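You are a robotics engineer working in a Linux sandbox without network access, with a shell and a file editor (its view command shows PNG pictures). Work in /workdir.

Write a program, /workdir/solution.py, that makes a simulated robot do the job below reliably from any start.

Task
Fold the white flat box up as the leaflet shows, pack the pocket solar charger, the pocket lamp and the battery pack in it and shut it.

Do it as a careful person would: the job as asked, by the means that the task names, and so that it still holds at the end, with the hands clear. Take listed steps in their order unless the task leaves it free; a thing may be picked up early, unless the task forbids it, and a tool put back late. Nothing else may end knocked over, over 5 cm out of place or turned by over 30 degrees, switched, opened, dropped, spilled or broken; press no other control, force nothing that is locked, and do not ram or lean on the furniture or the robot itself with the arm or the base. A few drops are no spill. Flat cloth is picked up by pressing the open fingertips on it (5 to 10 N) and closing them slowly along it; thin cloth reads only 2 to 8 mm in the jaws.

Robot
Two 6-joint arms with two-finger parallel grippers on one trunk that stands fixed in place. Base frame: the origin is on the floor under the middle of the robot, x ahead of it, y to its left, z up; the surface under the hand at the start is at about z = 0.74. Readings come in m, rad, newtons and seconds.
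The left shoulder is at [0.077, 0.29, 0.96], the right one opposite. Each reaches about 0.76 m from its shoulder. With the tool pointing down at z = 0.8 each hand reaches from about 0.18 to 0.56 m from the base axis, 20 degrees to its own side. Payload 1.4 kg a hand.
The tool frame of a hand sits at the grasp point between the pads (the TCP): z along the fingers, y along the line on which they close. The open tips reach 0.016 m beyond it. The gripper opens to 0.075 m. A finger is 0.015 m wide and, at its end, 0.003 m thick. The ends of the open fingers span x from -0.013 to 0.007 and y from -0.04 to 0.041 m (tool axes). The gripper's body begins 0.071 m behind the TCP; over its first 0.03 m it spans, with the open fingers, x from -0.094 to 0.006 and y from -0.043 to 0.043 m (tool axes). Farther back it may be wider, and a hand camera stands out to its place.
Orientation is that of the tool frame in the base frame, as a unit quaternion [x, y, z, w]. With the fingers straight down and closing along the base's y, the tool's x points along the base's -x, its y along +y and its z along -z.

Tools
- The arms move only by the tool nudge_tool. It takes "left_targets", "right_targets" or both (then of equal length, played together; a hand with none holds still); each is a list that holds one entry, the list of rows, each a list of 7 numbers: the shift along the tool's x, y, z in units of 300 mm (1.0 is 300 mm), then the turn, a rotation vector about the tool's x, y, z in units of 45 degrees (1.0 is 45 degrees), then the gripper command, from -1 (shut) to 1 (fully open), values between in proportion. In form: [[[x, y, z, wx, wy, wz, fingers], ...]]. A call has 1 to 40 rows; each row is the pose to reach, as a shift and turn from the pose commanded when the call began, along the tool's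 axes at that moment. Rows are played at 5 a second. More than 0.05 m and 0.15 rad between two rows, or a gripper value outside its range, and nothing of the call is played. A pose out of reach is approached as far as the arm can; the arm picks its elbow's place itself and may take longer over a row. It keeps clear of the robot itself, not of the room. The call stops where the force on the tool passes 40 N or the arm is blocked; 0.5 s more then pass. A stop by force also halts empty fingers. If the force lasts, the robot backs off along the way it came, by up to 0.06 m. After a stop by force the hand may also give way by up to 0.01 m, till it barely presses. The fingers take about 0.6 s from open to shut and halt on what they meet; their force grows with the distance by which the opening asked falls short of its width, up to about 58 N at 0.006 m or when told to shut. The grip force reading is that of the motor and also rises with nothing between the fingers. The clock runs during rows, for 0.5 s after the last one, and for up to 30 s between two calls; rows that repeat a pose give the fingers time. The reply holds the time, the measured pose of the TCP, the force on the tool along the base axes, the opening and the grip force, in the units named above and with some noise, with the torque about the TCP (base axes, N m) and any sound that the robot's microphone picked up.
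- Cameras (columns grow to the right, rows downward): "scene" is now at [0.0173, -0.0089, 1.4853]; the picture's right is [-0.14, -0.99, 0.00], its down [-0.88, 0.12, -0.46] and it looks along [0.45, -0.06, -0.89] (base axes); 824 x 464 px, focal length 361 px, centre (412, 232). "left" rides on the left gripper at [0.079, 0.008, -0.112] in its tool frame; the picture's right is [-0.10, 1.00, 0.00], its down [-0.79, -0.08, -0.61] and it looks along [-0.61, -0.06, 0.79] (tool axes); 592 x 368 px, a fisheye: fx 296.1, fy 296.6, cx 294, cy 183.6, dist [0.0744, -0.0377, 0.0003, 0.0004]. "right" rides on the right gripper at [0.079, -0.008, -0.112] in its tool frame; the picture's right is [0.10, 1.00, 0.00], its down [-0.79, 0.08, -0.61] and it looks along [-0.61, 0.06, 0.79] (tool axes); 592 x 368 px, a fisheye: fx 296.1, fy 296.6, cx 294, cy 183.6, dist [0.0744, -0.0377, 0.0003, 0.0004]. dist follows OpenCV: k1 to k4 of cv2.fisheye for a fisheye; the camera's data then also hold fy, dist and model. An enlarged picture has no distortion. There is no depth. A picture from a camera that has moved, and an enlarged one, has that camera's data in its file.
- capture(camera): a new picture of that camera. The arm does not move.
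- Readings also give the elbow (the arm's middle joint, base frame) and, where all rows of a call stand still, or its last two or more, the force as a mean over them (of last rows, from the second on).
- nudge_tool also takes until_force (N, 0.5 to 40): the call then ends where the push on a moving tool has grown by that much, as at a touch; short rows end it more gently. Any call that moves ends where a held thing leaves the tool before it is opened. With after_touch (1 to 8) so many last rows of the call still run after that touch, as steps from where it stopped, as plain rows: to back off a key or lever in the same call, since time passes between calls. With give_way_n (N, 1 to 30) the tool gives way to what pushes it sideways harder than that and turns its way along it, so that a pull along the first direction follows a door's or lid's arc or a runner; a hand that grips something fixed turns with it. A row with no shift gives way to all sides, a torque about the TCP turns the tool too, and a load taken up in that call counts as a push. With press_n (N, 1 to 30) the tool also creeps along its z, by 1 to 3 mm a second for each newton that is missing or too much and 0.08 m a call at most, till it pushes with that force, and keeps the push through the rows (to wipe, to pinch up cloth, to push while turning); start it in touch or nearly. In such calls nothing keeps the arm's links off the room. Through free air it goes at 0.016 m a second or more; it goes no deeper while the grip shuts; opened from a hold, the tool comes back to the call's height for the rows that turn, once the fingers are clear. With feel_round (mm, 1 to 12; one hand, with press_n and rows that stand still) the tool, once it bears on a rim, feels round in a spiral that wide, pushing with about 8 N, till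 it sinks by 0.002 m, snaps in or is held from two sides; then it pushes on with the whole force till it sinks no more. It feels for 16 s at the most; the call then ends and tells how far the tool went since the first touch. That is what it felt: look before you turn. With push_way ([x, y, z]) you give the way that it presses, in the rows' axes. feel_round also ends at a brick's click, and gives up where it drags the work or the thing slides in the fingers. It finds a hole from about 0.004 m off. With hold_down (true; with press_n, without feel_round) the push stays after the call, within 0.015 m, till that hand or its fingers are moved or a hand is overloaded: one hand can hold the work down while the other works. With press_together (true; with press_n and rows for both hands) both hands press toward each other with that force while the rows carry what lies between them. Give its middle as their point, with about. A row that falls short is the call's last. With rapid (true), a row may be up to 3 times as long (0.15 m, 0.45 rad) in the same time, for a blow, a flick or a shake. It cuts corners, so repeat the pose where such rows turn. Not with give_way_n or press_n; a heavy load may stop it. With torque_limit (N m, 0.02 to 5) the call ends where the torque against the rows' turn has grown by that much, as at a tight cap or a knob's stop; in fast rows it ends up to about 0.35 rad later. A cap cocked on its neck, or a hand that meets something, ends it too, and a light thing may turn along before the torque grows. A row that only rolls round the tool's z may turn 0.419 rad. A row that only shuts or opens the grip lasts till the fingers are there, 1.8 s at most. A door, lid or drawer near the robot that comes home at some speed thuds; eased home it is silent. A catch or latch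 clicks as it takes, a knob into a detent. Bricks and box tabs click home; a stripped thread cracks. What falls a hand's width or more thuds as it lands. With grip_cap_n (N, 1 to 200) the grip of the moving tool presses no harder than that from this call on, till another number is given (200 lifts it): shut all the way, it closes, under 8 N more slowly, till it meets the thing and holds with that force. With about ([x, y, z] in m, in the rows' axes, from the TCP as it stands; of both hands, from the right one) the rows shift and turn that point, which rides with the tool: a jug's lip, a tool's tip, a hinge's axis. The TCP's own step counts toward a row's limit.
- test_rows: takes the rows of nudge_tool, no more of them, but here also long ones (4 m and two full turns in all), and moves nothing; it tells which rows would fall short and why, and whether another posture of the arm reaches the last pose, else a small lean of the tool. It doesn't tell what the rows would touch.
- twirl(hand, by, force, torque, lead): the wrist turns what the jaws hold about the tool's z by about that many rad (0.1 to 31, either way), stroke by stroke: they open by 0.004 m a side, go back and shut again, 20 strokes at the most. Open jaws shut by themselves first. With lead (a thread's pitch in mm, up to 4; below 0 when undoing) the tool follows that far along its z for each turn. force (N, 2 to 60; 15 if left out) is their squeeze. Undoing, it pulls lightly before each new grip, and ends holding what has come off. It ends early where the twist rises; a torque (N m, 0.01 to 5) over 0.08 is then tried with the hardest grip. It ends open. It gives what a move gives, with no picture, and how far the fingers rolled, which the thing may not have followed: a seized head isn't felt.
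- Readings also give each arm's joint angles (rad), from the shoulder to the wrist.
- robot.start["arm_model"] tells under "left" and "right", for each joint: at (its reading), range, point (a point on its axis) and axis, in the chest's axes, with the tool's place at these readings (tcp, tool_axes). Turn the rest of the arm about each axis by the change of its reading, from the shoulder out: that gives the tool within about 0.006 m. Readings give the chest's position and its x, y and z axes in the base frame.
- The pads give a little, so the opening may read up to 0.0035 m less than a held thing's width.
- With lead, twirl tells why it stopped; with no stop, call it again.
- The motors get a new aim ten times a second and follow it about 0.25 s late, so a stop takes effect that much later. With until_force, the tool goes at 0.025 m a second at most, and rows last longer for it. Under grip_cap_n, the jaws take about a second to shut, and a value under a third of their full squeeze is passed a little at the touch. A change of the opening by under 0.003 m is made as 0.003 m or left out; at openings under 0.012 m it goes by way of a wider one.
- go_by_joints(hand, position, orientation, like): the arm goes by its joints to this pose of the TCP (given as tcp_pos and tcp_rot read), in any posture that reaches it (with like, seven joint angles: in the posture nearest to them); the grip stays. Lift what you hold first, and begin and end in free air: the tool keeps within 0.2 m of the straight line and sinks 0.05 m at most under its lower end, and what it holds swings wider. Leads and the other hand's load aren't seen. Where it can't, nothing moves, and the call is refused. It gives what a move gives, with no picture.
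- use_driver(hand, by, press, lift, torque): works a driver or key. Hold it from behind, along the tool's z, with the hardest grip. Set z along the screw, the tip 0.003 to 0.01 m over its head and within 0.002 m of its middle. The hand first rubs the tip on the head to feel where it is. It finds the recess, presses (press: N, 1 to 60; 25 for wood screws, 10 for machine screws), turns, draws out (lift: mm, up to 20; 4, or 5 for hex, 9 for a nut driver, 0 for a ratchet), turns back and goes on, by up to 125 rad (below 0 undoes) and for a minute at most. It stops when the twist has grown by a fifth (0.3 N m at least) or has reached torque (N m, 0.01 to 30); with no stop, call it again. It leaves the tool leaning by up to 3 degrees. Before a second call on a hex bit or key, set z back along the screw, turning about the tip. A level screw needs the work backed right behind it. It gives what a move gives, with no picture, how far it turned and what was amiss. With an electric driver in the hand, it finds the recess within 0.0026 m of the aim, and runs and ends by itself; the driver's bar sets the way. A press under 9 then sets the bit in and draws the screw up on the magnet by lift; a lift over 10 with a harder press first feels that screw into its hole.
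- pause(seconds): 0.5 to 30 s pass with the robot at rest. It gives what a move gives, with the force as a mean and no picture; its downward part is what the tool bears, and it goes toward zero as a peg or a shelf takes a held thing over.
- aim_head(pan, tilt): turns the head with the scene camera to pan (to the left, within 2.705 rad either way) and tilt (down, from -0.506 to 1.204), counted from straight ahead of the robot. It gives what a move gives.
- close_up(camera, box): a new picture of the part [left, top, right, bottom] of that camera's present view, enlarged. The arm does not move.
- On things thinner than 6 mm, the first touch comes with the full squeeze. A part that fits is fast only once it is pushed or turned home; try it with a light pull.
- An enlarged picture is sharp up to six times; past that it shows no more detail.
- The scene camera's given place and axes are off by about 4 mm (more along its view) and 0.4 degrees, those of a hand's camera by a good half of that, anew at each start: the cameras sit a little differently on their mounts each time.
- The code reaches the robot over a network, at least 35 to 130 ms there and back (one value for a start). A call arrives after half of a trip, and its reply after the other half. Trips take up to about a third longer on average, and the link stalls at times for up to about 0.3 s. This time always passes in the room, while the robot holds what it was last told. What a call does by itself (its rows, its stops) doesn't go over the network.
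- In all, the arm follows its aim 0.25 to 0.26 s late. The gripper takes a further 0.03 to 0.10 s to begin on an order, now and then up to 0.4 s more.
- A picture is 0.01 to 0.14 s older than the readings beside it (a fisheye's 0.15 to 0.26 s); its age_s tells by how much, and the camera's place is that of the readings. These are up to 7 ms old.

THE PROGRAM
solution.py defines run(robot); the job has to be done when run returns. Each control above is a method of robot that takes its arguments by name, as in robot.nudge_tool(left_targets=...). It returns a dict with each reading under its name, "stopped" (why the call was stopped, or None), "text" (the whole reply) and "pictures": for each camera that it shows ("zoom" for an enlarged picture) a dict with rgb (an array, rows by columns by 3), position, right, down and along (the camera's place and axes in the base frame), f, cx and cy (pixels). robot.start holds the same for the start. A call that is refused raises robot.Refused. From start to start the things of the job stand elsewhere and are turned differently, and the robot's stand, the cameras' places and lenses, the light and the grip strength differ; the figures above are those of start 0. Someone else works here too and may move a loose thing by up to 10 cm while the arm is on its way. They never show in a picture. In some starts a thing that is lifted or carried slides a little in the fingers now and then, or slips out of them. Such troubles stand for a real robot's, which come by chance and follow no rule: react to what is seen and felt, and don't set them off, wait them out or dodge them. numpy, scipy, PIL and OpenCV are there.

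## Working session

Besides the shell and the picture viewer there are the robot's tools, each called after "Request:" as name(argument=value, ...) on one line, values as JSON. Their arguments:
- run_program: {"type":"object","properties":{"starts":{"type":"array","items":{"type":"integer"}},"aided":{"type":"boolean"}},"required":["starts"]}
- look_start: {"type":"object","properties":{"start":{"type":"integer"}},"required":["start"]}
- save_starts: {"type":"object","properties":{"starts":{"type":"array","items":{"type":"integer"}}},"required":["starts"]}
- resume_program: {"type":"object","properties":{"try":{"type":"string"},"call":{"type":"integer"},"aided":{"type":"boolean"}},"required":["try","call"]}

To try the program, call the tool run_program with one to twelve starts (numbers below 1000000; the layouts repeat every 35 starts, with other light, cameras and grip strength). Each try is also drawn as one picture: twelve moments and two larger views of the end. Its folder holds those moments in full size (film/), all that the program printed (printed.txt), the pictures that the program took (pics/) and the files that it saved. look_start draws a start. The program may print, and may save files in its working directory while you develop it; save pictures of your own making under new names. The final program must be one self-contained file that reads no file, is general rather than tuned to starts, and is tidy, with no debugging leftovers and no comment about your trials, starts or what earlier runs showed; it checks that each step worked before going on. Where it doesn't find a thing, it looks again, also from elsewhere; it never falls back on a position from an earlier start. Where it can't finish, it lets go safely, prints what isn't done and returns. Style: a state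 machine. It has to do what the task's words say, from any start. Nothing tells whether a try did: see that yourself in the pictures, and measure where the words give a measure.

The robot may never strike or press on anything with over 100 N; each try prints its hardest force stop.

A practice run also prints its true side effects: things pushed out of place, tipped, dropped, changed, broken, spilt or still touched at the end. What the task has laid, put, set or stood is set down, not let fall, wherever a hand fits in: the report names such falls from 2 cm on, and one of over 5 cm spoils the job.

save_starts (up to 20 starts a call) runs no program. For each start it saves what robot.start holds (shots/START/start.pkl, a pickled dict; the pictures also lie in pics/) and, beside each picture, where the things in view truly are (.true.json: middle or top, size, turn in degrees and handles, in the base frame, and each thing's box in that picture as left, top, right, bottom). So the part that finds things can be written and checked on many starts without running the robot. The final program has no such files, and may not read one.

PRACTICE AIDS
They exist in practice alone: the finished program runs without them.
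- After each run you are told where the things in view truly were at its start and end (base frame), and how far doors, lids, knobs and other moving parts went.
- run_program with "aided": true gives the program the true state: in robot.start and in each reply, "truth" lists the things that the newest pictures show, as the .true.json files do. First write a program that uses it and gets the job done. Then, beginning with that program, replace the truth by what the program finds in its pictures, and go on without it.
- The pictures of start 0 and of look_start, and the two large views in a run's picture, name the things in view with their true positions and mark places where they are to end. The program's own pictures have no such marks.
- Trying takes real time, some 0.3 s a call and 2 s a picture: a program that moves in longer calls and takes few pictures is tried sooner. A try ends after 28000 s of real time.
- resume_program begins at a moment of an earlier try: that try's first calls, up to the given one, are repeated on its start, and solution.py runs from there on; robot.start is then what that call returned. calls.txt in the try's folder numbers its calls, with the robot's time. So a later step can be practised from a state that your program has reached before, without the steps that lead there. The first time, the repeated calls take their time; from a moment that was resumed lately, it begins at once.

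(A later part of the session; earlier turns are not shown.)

Request:
resume_program(try="092_start63", call=90, aided=true)

```text
start 63: the program ran to its end; ended at 371 s after 70 calls; force stops 0; side effects: none; picture: runs/095_start63/film.png
truly, at the start (base frame, m): white flat box middle [0.378, -0.088, 0.741], turned -90.0 degrees; pocket solar charger middle [0.356, 0.105, 0.748], turned 56.0 degrees; white flat box inside top [0.38, -0.088, 0.743], turned -90.0 degrees; pocket lamp middle [0.453, 0.107, 0.749], turned -126.0 degrees; battery pack middle [0.548, 0.113, 0.749], turned -26.0 degrees; white flat box front wall middle [0.299, -0.088, 0.741], turned to -0.0 degrees (shut 90.0, open 0.0); white flat box wall top middle [0.273, -0.088, 0.741], turned to -0.0 degrees (shut 90.0, open 0.0); white flat box inner wall middle [0.248, -0.088, 0.741], turned to -0.0 degrees (shut 90.0, open 0.0); white flat box right front ear middle [0.297, -0.207, 0.741], turned to -0.0 degrees (shut 90.0, open 0.0); white flat box right side middle [0.378, -0.207, 0.741], turned to 0.0 degrees (shut 90.0, open 0.0); white flat box left front ear middle [0.297, 0.031, 0.741], turned to -0.0 degrees (shut 90.0, open 0.0); white flat box back wall middle [0.458, -0.088, 0.741], turned to -0.0 degrees (shut 90.0, open 0.0); white flat box left side middle [0.378, 0.031, 0.741], turned to 0.0 degrees (shut 90.0, open 0.0); white flat box right back ear middle [0.457, -0.207, 0.741], turned to 0.0 degrees (shut 90.0, open 0.0); white flat box left back ear middle [0.457, 0.031, 0.741], turned to 0.0 degrees (shut 90.0, open 0.0); white flat box lid middle [0.532, -0.088, 0.741], turned to -0.0 degrees (shut 90.0, open 0.0)
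truly, at the end (base frame, m): white flat box middle [0.42, -0.12, 0.741], turned -53.0 degrees; pocket solar charger middle [0.319, 0.172, 0.748], turned 90.0 degrees; white flat box inside top [0.421, -0.119, 0.743], turned -53.0 degrees; pocket lamp middle [0.408, 0.175, 0.749], turned -90.0 degrees; battery pack middle [0.545, 0.118, 0.749], turned -33.0 degrees; white flat box inner wall middle [0.316, -0.199, 0.742], turned to -0.0 degrees (shut 90.0, open 0.0); white flat box right front ear middle [0.42, -0.21, 0.768], turned to 87.4 degrees (shut 90.0, open 0.0); white flat box wall top middle [0.336, -0.183, 0.742], turned to -0.0 degrees (shut 90.0, open 0.0); red plug middle [0.277, -0.782, 0.746], turned 0.0 degrees; white flat box front wall middle [0.357, -0.168, 0.742], turned to 0.1 degrees (shut 90.0, open 0.0); white flat box right side middle [0.48, -0.199, 0.764], turned to 80.9 degrees (shut 90.0, open 0.0); box leaflet middle [0.644, -0.478, 0.873], turned -90.0 degrees; white flat box left front ear middle [0.333, -0.096, 0.768], turned to 87.8 degrees (shut 90.0, open 0.0); green plug middle [0.307, -0.847, 0.746], turned 0.0 degrees; white flat box right back ear middle [0.508, -0.147, 0.768], turned to 88.0 degrees (shut 90.0, open 0.0)
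truly, parts that move: white flat box front wall turns from 90 (shut) to 0 (open) degrees: -0 at the start, -0 to 0.2 on the way, 0.1 at the end; white flat box wall top turns from 90 (shut) to 0 (open) degrees: -0 at the start, -0 to -0 on the way, -0 at the end; white flat box inner wall turns from 90 (shut) to 0 (open) degrees: -0 at the start, -0 to -0 on the way, -0 at the end; white flat box right front ear turns from 90 (shut) to 0 (open) degrees: -0 at the start, -0.7 to 151.5 on the way, 87.4 at the end; white flat box right side turns from 90 (shut) to 0 (open) degrees: 0 at the start, 0 to 90.9 on the way, 80.9 at the end; white flat box left front ear turns from 90 (shut) to 0 (open) degrees: -0 at the start, -0.3 to 151.9 on the way, 87.8 at the end; white flat box back wall turns from 90 (shut) to 0 (open) degrees: -0 at the start, -0 to 0.6 on the way, 0 at the end; white flat box left side turns from 90 (shut) to 0 (open) degrees: 0 at the start, 0 to 90.1 on the way, 82.3 at the end
, 'right') 20
hauled t209 r(-0 -99 97) F(1 -0 1) w36.0 rs 80 ls 82 box (3 -0 1) 0 0
choose ('right', -25, 180, 28, 18) 15
 0 t220 l(-27 96 58) F(-2 0 0) w35.6 rs 80 rfe -1 rbe -0 
 1 t222 l(-22 96 33) F(1 0 -1) w2.0 rs 80 rfe -1 rbe -0 box (-0 -3 2) 0 0
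 2 t223 l(-23 95 32) F(-1 0 -4) w2.0 rs 80 rfe -1 rbe -0 box (-0 -3 2) 0 0
 3 t233 l(-23 95 32) F(-2 1 -6) w2.0 r(-90 -97 57) F(1 1 -1) w40.0 rs 80 rfe -1 rbe -0 box (-0 -3 1) 0 0
 4 t236 l(-23 95 32) F(-1 1 -2) w2.0 r(-91 -99 26) F(0 0 -2) w2.0 rs 90 rfe 0 rbe -0 box (-0 -3 1) 0 0
 5 t246 l(-23 95 32) F(-0 -0 -4) w2.0 r(-22 -82 26) F(-1 -1 -0) w2.0 rs 90 rfe 152 rbe -0 box (-2 -4 2) -1 0
 6 t250 l(-23 95 32) F(-1 -0 -5) w2.0 r(-53 -64 87) F(0 2 0) w24.0 rs 81 rfe 88 rbe -0 box (-2 -4 1) 0 0
 7 t254 l(-23 95 32) F(-2 0 -4) w2.0 r(90 -98 58) F(1 1 0) w40.0 rs 81 rfe 88 rbe -0 box (-2 -4 1) 0 0
 8 t257 l(-23 95 32) F(-1 1 -4) w2.0 r(90 -99 27) F(0 1 -1) w2.0 rs 91 rfe 88 rbe 1 box (-2 -4 1) 0 0
 9 t267 l(-23 95 32) F(0 0 -4) w2.0 r(18 -81 28) F(0 1 0) w2.0 rs 90 rfe 88 rbe 152 box (-1 -3 2) 0 0
 10 t271 l(-23 95 32) F(-1 0 -3) w2.0 r(55 -59 90) F(-0 -1 0) w24.0 rs 81 rfe 88 rbe 88 box (-1 -3 1) 0 0
 11 t273 l(-24 96 103) F(-1 -1 1) w36.0 r(54 -59 90) F(0 -0 -0) w24.0 rs 81 rfe 88 rbe 88 box (-1 -3 1) 0 0
end t0  rfe 88 rs 81 ls 82 rbe 88 box (-1 -3 1) 0 0
grip (3, 'right') 20
hauled t296 r(0 -100 97) F(-3 1 0) w36.0 rfe 88 rs 81 ls 82 rbe 88 box (0 -1 1) -1 0
choose ('left', -25, 180, 28, 18) 18
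 0 t308 r(-25 -97 58) F(1 -1 1) w36.0 ls 82 lfe -0 lbe -0 
 1 t310 r(-24 -97 27) F(-0 0 -0) w2.0 ls 82 lfe -0 lbe -0 
 2 t311 r(-25 -96 26) F(1 0 -5) w2.0 ls 82 lfe -0 lbe -0 
 3 t321 l(-89 97 58) F(-0 -0 -0) w40.0 r(-25 -96 26) F(1 1 -5) w2.0 ls 82 lfe -0 lbe -0 
 4 t324 l(-89 96 27) F(0 1 0) w2.0 r(-25 -96 26) F(0 -1 -4) w2.0 ls 90 lfe -0 lbe -0 
 5 t334 l(-19 79 27) F(-1 -1 0) w2.0 r(-24 -96 26) F(0 -0 -4) w2.0 ls 90 lfe 152 lbe -0 
 6 t338 l(-52 59 88) F(-0 -1 1) w24.0 r(-24 -96 26) F(-0 -0 -5) w2.0 ls 82 lfe 88 lbe -0 
 7 t342 l(90 98 57) F(-0 1 0) w40.0 r(-24 -96 26) F(0 -1 -5) w2.0 ls 82 lfe 88 lbe -0 
 8 t345 l(89 98 24) F(-0 -1 -0) w2.0 r(-24 -96 26) F(2 1 -5) w2.0 ls 90 lfe 88 lbe -0 
 9 t355 l(22 80 26) F(-1 -0 1) w2.0 r(-24 -96 26) F(0 -0 -5) w2.0 ls 90 lfe 88 lbe 151 
 10 t359 l(55 63 86) F(1 1 1) w24.0 r(-24 -96 26) F(0 0 -6) w2.0 ls 82 lfe 88 lbe 88 
 11 t361 l(54 63 86) F(-0 -0 -0) w24.0 r(-24 -96 97) F(0 1 1) w36.0 ls 82 lfe 88 lbe 88 
end t0  rfe 87 rs 81 lfe 88 ls 82 rbe 88 lbe 88 
CK ears call 160
```

```bash
cd /workdir; ls; ls parts dev; wc -l parts/*.py dev/*.py; cat solution.py
```

```text
dev
parts
pics
runs
shots
solution.py
start0
tab.py
dev:
__pycache__
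bot1.py
bot2.py
build.py
c1.py
cal1.py
cal2.py
cal3.py
chk.py
ck
core.py
dv.py
e1.py
e10.py
e11.py
e12.py
e13.py
e14.py
e15.py
e16.py
e17.py
e18.py
e19.py
e2.py
e20.py
e21.py
e22.py
e23.py
e24.py
e25.py
e26.py
e27.py
e28.py
e29.py
e3.py
e30.py
e31.py
e32.py
e33.py
e34.py
e35.py
e36.py
e37.py
e38.py
e39.py
e4.py
e40.py
e41.py
e42.py
e43.py
e44.py
e45.py
e46.py
e47.py
e48.py
e49.py
e5.py
e50.py
e51.py
e52.py
e53.py
e54.py
e55.py
e56.py
e57.py
e58.py
e59.py
e6.py
e60.py
e61.py
e62.py
e7.py
e8.py
e9.py
fric.py
full.py
g1.py
geo.py
hz.py
ik.py
kin0.py
lib0.py
m2.py
m3.py
maps.py
model0.py
mont.py
plan1.py
plan2.py
pr1.py
qerr.py
rays.py
rays2.py
reach.py
rect.py
sk.py
stiff.py
survey.py

parts:
10_base.py
20_skills.py
25_play.py
30_plan.py
   354 parts/10_base.py
   265 parts/20_skills.py
    81 parts/25_play.py
    54 parts/30_plan.py
    67 dev/bot1.py
   119 dev/bot2.py
     4 dev/build.py
     5 dev/c1.py
    21 dev/cal1.py
    20 dev/cal2.py
    21 dev/cal3.py
    14 dev/chk.py
   257 dev/core.py
    76 dev/dv.py
    14 dev/e1.py
    32 dev/e10.py
    20 dev/e11.py
    24 dev/e12.py
    11 dev/e13.py
    10 dev/e14.py
     8 dev/e15.py
    13 dev/e16.py
     7 dev/e17.py
    15 dev/e18.py
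    17 dev/e19.py
    19 dev/e2.py
    28 dev/e20.py
    24 dev/e21.py
    19 dev/e22.py
    24 dev/e23.py
    20 dev/e24.py
    17 dev/e25.py
    24 dev/e26.py
    23 dev/e27.py
    11 dev/e28.py
    11 dev/e29.py
    14 dev/e3.py
    14 dev/e30.py
    19 dev/e31.py
    14 dev/e32.py
    18 dev/e33.py
    21 dev/e34.py
    17 dev/e35.py
    21 dev/e36.py
    17 dev/e37.py
    11 dev/e38.py
     7 dev/e39.py
    26 dev/e4.py
    21 dev/e40.py
    12 dev/e41.py
     5 dev/e42.py
    12 dev/e43.py
    13 dev/e44.py
    25 dev/e45.py
    13 dev/e46.py
    16 dev/e47.py
    19 dev/e48.py
    10 dev/e49.py
    17 dev/e5.py
    10 dev/e50.py
    13 dev/e51.py
    14 dev/e52.py
     5 dev/e53.py
     5 dev/e54.py
     9 dev/e55.py
     4 dev/e56.py
    14 dev/e57.py
     5 dev/e58.py
     5 dev/e59.py
    24 dev/e6.py
     5 dev/e60.py
     5 dev/e61.py
     7 dev/e62.py
    28 dev/e7.py
    31 dev/e8.py
    28 dev/e9.py
    19 dev/fric.py
   754 dev/full.py
    13 dev/g1.py
    78 dev/geo.py
   116 dev/hz.py
    23 dev/ik.py
    16 dev/kin0.py
    76 dev/lib0.py
    19 dev/m2.py
     8 dev/m3.py
    39 dev/maps.py
    87 dev/model0.py
    12 dev/mont.py
    27 dev/plan1.py
    33 dev/plan2.py
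    23 dev/pr1.py
    10 dev/qerr.py
    20 dev/rays.py
    22 dev/rays2.py
    15 dev/reach.py
    36 dev/rect.py
   356 dev/sk.py
    17 dev/stiff.py
    12 dev/survey.py
  4154 total
import sys; sys.path.insert(0,'/workdir/dev')
from hz import *
def f(b):
    b.find()
    move_to(b,side_grips(),(410,-50,-35))
    step(b,ears(-1),'rs','rfe','rbe')
    move_to(b,side_grips(),(420,-120,38))
    step(b,ears(1),'ls','lfe','lbe'); b.ck('ears')
run=both(__name__,f,'092_start63:sides')
```

```bash
cd /workdir; cat parts/20_skills.py
```

```text
# ---------------------------------------------------------------------------------------------------- the skills
# A skill is a list of beats in the frame of the box. One hand works and the other may hold.

class Beat:
    """Ways for the working and the holding hand, played together, and what follows them.

    step: the longest stride. settle: the hands are in free air and correct their place. wait: seconds for a crease
    to take its set. jaws: the least and the most that the moved hand's jaws must read. leave: that hand goes to rest.
    """

    def __init__(self, work=(), hold=(), step=45, settle=False, wait=0, jaws=None, leave=False):
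        self.ways = ([Way(*w) for w in work], [Way(*w) for w in hold])
        self.step, self.settle, self.wait, self.jaws, self.leave = step, settle, wait, jaws, leave

    def but(self, work, hold):
        return Beat(work, hold, self.step, self.settle, self.wait, self.jaws, self.leave)


def within(frame, beats):
    return [b.but(*map(frame.ways, b.ways)) for b in beats]


def on_side(side, beats):
    """Skills are written for the box's right side (-1) and mirrored for its left (1)."""
    return within(Frame(0, 0, 0, side), beats)


def by_holder(beats):
    return [b.but(*b.ways[::-1]) for b in beats]


def still(rows, gap=None, force=(0, 0, 0)):
    return [(None, None, gap, force)] * rows


def drop(R, gap):
    """How far the lowest corner of the fingers lies under their middle."""
    return -min(R[2] @ (x, y, 0) for x in (-13, 7) for y in (-gap / 2 - 3, gap / 2 + 3))


def set_of(bent):
    """The angle that a crease springs back to."""
    return 0.62 * (bent - 12)


CARD, DOUBLE_WALL, EAR = (1.0, 4.5), (6, 12), (36.8, 41)

Grip = namedtuple("Grip", "take carry let")


def grip_on_side(side, grip):
    return Grip(on_side(side, grip.take), Frame(0, 0, 0, side).ways([grip.carry])[0], on_side(side, grip.let))


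def ear_grip(R):
    """One fingertip slides over the flat back wall until it drops into the slit, then the jaws take the ear."""
    def finger(v, z):
        return vec(74, v - 27.3, z) + low

    low, p = up(drop(R, 0)), vec(74, -119.8, drop(R, 0))
    take = [Beat([(finger(-92, 90), rx(-2) @ R, 52), (finger(-92, 14),)], settle=True),
            Beat([(finger(-92, 4),), (finger(-92, 3), None, None, up(-3))], step=4),
            Beat([(finger(-106, 1), None, None, (0, -1.5, -3))] * 2, step=1.5),
            Beat([(p - (0, 7, 0), R, 46, up(-7)), (p - (0, 4, 0), R, 41, up(-7))] + still(3, 35.5, up(-7)), jaws=EAR)]
    return Grip(take, Way(p + up(1), R, 35.5, up(-1)), [Beat([(p, None, 42), (), (), (p + up(90),)])])


def wall_grip(u, v, R, jaws):
    """A pinch on an upright wall of the tray."""
    p = vec(u, v, 27)
    take = [Beat([(p + up(70), R, 36), (p + up(32),)], settle=True), Beat([(p,)] + still(4, 0), step=16, jaws=jaws)]
    return Grip(take, Way(p + up(1.5), R, 0), [Beat([(p,), ()] + still(3, 36) + [(p + up(70),)])])


def ear_grips():
    return [grip_on_side(side, ear_grip(tool(heading, tilt)))
            for side in (-1, 1) for heading in (0, 180) for tilt in (8, 25)]


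def side_grips(sides=(-1, 1), u=0):
    return [grip_on_side(side, wall_grip(u, -97, tool(heading, tilt), CARD))
            for side in sides for heading in (0, 180) for tilt in (5, 28)]


def front_grips():
    return [wall_grip(-53, v, tool(heading, tilt), DOUBLE_WALL)
            for v in (-60, 60) for heading in (-90, 90) for tilt in (5, 28)]


def pinch_fold(start, top, heading, tilt):
    """Bend a pinched panel, whose crease is the x axis and which lies toward -y when flat, and let it go."""
    def at(angle, gap=0, push=2):
        return (0, -16 * cosd(angle), 1.5 + 16 * sind(angle)), tool(heading, tilt, 90 - angle), gap, up(-push)

    def arc(a, b):
        return np.linspace(a, b, int(abs(b - a) / 15) + 2)[1:]

    rest = set_of(top) + 2
    return [Beat([at(a) for a in arc(start, top)], wait=2.5),
            Beat([at(a, 0, 1) for a in arc(top, rest)] + [at(rest, 0, 0), at(rest, 30, 0), ()]
                 + [((0, -60 * cosd(rest), 60 * sind(rest)),), ((0, -60 * cosd(rest), 100),)])]


def fold_side(heading, tilt, holder, prise):
    """Prise a side up by its back ear and then, with the floor held down, push it far enough over to stand."""
    floor, crease, R = vec(-30, 55, 3), vec(0, -96.5, 1.5), tool(heading, tilt, 35)
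    grip, low = ear_grip(tool(heading, tilt)), 5 + drop(R, 0)

    def rolled(a, gap=grip.carry.gap, back=0):
        return crease + rx(-a) @ (grip.carry.p - crease + up(back - 1)), rx(-a) @ grip.carry.R, gap, up(-1)

    def pushed(a, push):
        n = vec(0, sind(a), cosd(a))
        return crease + 33 * vec(0, -cosd(a), sind(a)) - 4.5 * n, R, 0, push * n

    holder = ry(tilt * cosd(heading)) @ rx(-22) @ tool(holder)
    beats = [Beat((), [(floor + (0, 30, 95), holder, 0), (floor + up(12),)], settle=True),
             Beat((), [(floor,), (floor, None, 0, (0, -2, -12))], step=4)]
    if prise:
        beats = (grip.take + [Beat([rolled(a) for a in (0, 13, 26, 39, 52)], wait=1.5), Beat([rolled(36), rolled(22)])]
                 + beats + [Beat([rolled(22, 42)] * 3 + [rolled(22, 42, 55)])])
    return beats + [
        Beat([((0, -160, 85), tool(heading, tilt, 15), 0), ((0, -160, low), R)], settle=True),
        Beat([((0, -131, low),)] + [pushed(a, 3) for a in range(30, 140, 15)] + [pushed(150, p) for p in (7, 11, 14)],
             step=12, wait=4.5),
        Beat([pushed(a, 0) for a in (145, 120, 90)] + [((0, -125, 40),), ((0, -125, 95), tool(heading, tilt, 15))],
             [(floor,), (floor,), (floor + (0, 30, 95),)], step=25)]


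def fold_ears(grip, angles, tilt):
    """With the other side held, take each ear by its faces and turn it round its crease. End -1 is the front."""
    beats = by_holder(grip.take + [Beat([(*grip.carry[:3], up(-5))])])
    for end, start in angles.items():
        def at(a, gap, z=27):
            along = vec(end * cosd(a), sind(a), 0)
            return vec(end * 53.2, -97, z) + 36 * along, tool(90 + end * (90 + a), tilt), gap

        beats += [Beat([at(start, 40, 90), at(start, 40, 58)], settle=True),
                  Beat([at(start, 40)] + still(4, 0), step=16, jaws=CARD),
                  Beat([at(a, 0) for a in np.linspace(start, 152, 14)[1:]], wait=4),
                  Beat([at(a, 0) for a in (136, 120, 105, 90)] + [at(90, 24)] * 3 + [at(90, 24, 90)])]
    return beats + by_holder(grip.let)


def roll_front(grip, heading, tilt, press):
    """Raise the front wall, roll its top and the inner wall over the ears and squeeze them together."""
    def hand(lean):
        return ry(-lean) @ tool(heading, tilt)

    def raised(a, r=78):
        n = vec(sind(a), 0, cosd(a))
        return vec(-56.5 - r * cosd(a), 0, 1.5 + r * sind(a)) - 4 * n, hand(30), 0, 3 * n

    def far_finger(p, lean, gap, force):
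        return vec(*p) - (gap / 2 + 1.5) * vec(cosd(lean), 0, sind(lean)), hand(lean), gap, force

    def rolled(a, lean, push, gap=44):
        n = vec(cosd(a), 0, -sind(a))
        return far_finger(vec(-55 + 32 * sind(a), 0, 48 + 32 * cosd(a)) - 3 * n, lean, gap, push * n)

    floor, holder = vec(32, 0, 3), ry(35) @ press
    return by_holder(grip.take) + [
        Beat([((-180, 0, 100), hand(35), 0), ((-178, 0, 14),)], [(grip.carry.p + up(30),)], settle=True),
        Beat([((-170, 0, 0), None, 0, up(-1)), ((-140, 0, 0), None, 0, (1, 0, -1))], step=8),
        Beat((), [grip.carry], step=10)] + by_holder(grip.let) + [
        Beat((), [(floor + (15, 0, 85), holder, 0), (floor + up(10),)]),
        Beat((), [(floor,), (floor, None, 0, (-4, 0, -20))], step=4),
        Beat([raised(15, 80)] + [raised(a) for a in (30, 45, 60, 75, 90)], step=14),
        Beat([rolled(-10, 30, 3, gap) for gap in (10, 20, 32, 44)]),
        Beat([rolled(*x) for x in ((10, 28, 5), (30, 26, 6), (50, 24, 7), (70, 22, 7), (90, 20, 7), (90, 20, 7))]
             + [far_finger((-22, 0, 35), 15, 44, up(-7))] * 2 + [far_finger((-22, 0, 20), 8, 44, up(-6))] * 2, step=6),
        Beat([far_finger((u, 0, 20), gap / 8, gap, up(-push)) for gap, u, push in ((36, -26, 5), (26, -34, 4), (18, -40, 3))
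              for _ in range(3)] + [((-52, 0, 18), hand(0), 0, up(-4))] * 6, jaws=DOUBLE_WALL),
        Beat(still(3, 36) + [((-53, 0, 100),)], [(floor,), (floor + (20, 0, 90),)])]


def lock_front(R):
    """Press the wall's top until the tabs snap into their slots."""
    p = vec(-50, 0, 48) + R[:, 0] * (3, 3, 0)
    return [Beat([(p + up(50), R, 0), (p + up(14),)], settle=True),
            Beat([(p + up(2),)] + [(p, None, 0, (push / 12, 0, -push)) for push in (5, 10, 15, 20, 24, 28)], step=4,
                 wait=1),
            Beat([(p,), (p + up(55),)])]


def fold_edge(grip, crease, top, heading, tilt):
    """One hand lifts the tray, so that the other gets a wing or the flap between its jaws and can bend it."""
    beats = [Beat([((0, -62, 95), tool(heading, tilt, 20), 54), ((0, -58, 25), tool(heading, tilt, 42))], settle=True),
             Beat([((0, -12, 25),)], step=12),
             Beat([(None, None, gap) for gap in (40, 28, 16, 0, 0, 0, 0)], jaws=CARD),
             Beat([((0, -16 * sind(42), 1.5 + 16 * cosd(42)),)], step=8)]
    reach, slide, close, lower = within(crease, beats)
    return (by_holder(grip.take)
            + [reach.but(reach.ways[0], [(grip.carry.p + up(27),)]), slide, close,
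               lower.but(lower.ways[0], [(grip.carry.p - up(2),)]), Beat((), grip.let[0].ways[0], leave=True)]
            + within(crease, pinch_fold(48, top, heading, tilt)))


def on_lid(a, r, v, depth):
    """A point r from the lid's crease and depth under the lid, with the back wall up and the lid bent by a."""
    return vec(56.5, v, 46.5) + r * vec(-sind(a), 0, cosd(a)) + depth * into_lid(a)


def into_lid(a):
    return vec(-cosd(a), 0, -sind(a))


def astride(a, v, push, squeeze=0, pull=0, gap=62, roll=18):
    """One finger on the lid at v, the other down beside its right wing."""
    R = turn(np.radians(roll) * vec(sind(a), 0, -cosd(a))) @ tool(0, 55 - 0.6 * a)
    return on_lid(a, 66, v, -3) + R[:, 1] * gap / 2, R, gap, push * into_lid(a) + (-pull, squeeze, 0)


def shut_lid(flap, tilt, prop, plate_lean):
    """Raise the back wall and the lid, squeeze the wings in between the sides, tuck the flap in and press."""
    back_crease, wall = vec(56.5, 0, 1.5), vec(-53, 76, 30)

    def behind(lean):
        return ry(lean) @ tool(-90, tilt)

    def by_flap(a, gap, out=0):
        p = vec(148.1, 0, 0) + (17 + out) * vec(cosd(flap), 0, sind(flap))
        return back_crease + ry(-a) @ p, behind(90 - flap - a), gap, ry(-a) @ up(1.5 * (a > 0))

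    def under_lid(a):
        n = vec(-sind(a), 0, cosd(a))
        return back_crease + (110 * cosd(a), -25, 110 * sind(a)) - 5 * n, behind(40), 0, 1.5 * n

    def plate(a, v, squeeze=0):
        R = turn(np.radians(np.interp(v, (95, 118), (18, 2))) * vec(-sind(a), 0, cosd(a))) @ tool(180, plate_lean)
        return on_lid(a, 62, v, 18), R, 0, (0, -squeeze, 0)

    def tuck(a, bend, push, r=24, clear=3):
        out = a + 90 + bend
        n = vec(-sind(out), 0, cosd(out))
        return (on_lid(a, 103, 25, 0) + r * vec(cosd(out), 0, sind(out)) - clear * n, ry(-48) @ tool(-90), 0, push * n)

    holder = tool(-90, prop)
    away = -holder[:, 2]
    return [
        Beat([(by_flap(0, 36, 45)[0] + up(40), behind(90 - flap), 36), by_flap(0, 36, 34)],
             [(wall + up(65), tool(-90, prop + 10), 30), (wall + 30 * away, holder)], settle=True),
        Beat((), [(wall,)] + still(4, 0) + still(1, 0, up(-8)), jaws=DOUBLE_WALL),
        Beat([by_flap(0, 36)] + [by_flap(0, 0)] * 4, jaws=CARD),
        Beat([by_flap(a, 0) for a in (12, 24, 36, 50)], step=30, wait=1.5),
        Beat([by_flap(36, 0), by_flap(26, 0)] + [by_flap(26, 36)] * 3 + [by_flap(26, 36, 45)]
             + [((250, -25, 140), behind(30), 0), ((250, -25, 14), behind(40)), ((180, -25, 14),)], step=35),
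        Beat([under_lid(a) for a in (15, 30, 45, 60, 75, 90)]
             + [(on_lid(a, 66, -35, -3), behind(40), 0, 2 * into_lid(a)) for a in (12, 25)]
             + [astride(35, -52, 2.5, gap=gap) for gap in (0, 20, 40, 62)], step=20),
        Beat((), [(wall,)] + still(3, 30) + [(wall + 40 * away,), ((-50, 122, 105), plate(35, 118)[1], 0), plate(35, 118)],
             settle=True),
        Beat([astride(35, -40, 2.5, 2)] + [astride(35, -29, 2.5, 5)] * 2, [plate(35, 107, 2)] + [plate(35, 95, 5)] * 2,
             step=6),
        Beat([astride(a, -29, 3, 5, 1) for a in (45, 54, 62, 62)], [plate(a, 95, 5) for a in (45, 54, 62, 62)], step=4),
        Beat([astride(62, -40, 3.5), astride(62, -52, 3.5)], [plate(62, 107), plate(62, 118)], step=10),
        Beat((), [((-55, 120, 110),), ((-110, 25, 110), tuck(59, 72, 0)[1]), tuck(59, 72, 0, clear=20)]),
        Beat([astride(61, -52, 3.5, pull=1)], [tuck(59, *x) for x in ((80, 0), (95, 1.5), (110, 2.5), (118, 3), (118, 3))],
             step=4),
        *[Beat([astride(a, -52, 5, pull=2)], [tuck(a - 2, 115, 3, r)], step=4) for a, r in ((68, 24), (73, 24), (79, 20))],
        Beat((), [((-80, 25, 64),), ((-100, 25, 120),)], leave=True),
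        Beat([astride(85, -52, 5), astride(90, -52, 8), astride(90, -52, 10)], step=6, wait=1),
        Beat([astride(90, -52, 0), ((0, -85, 120),)], step=20)]
```

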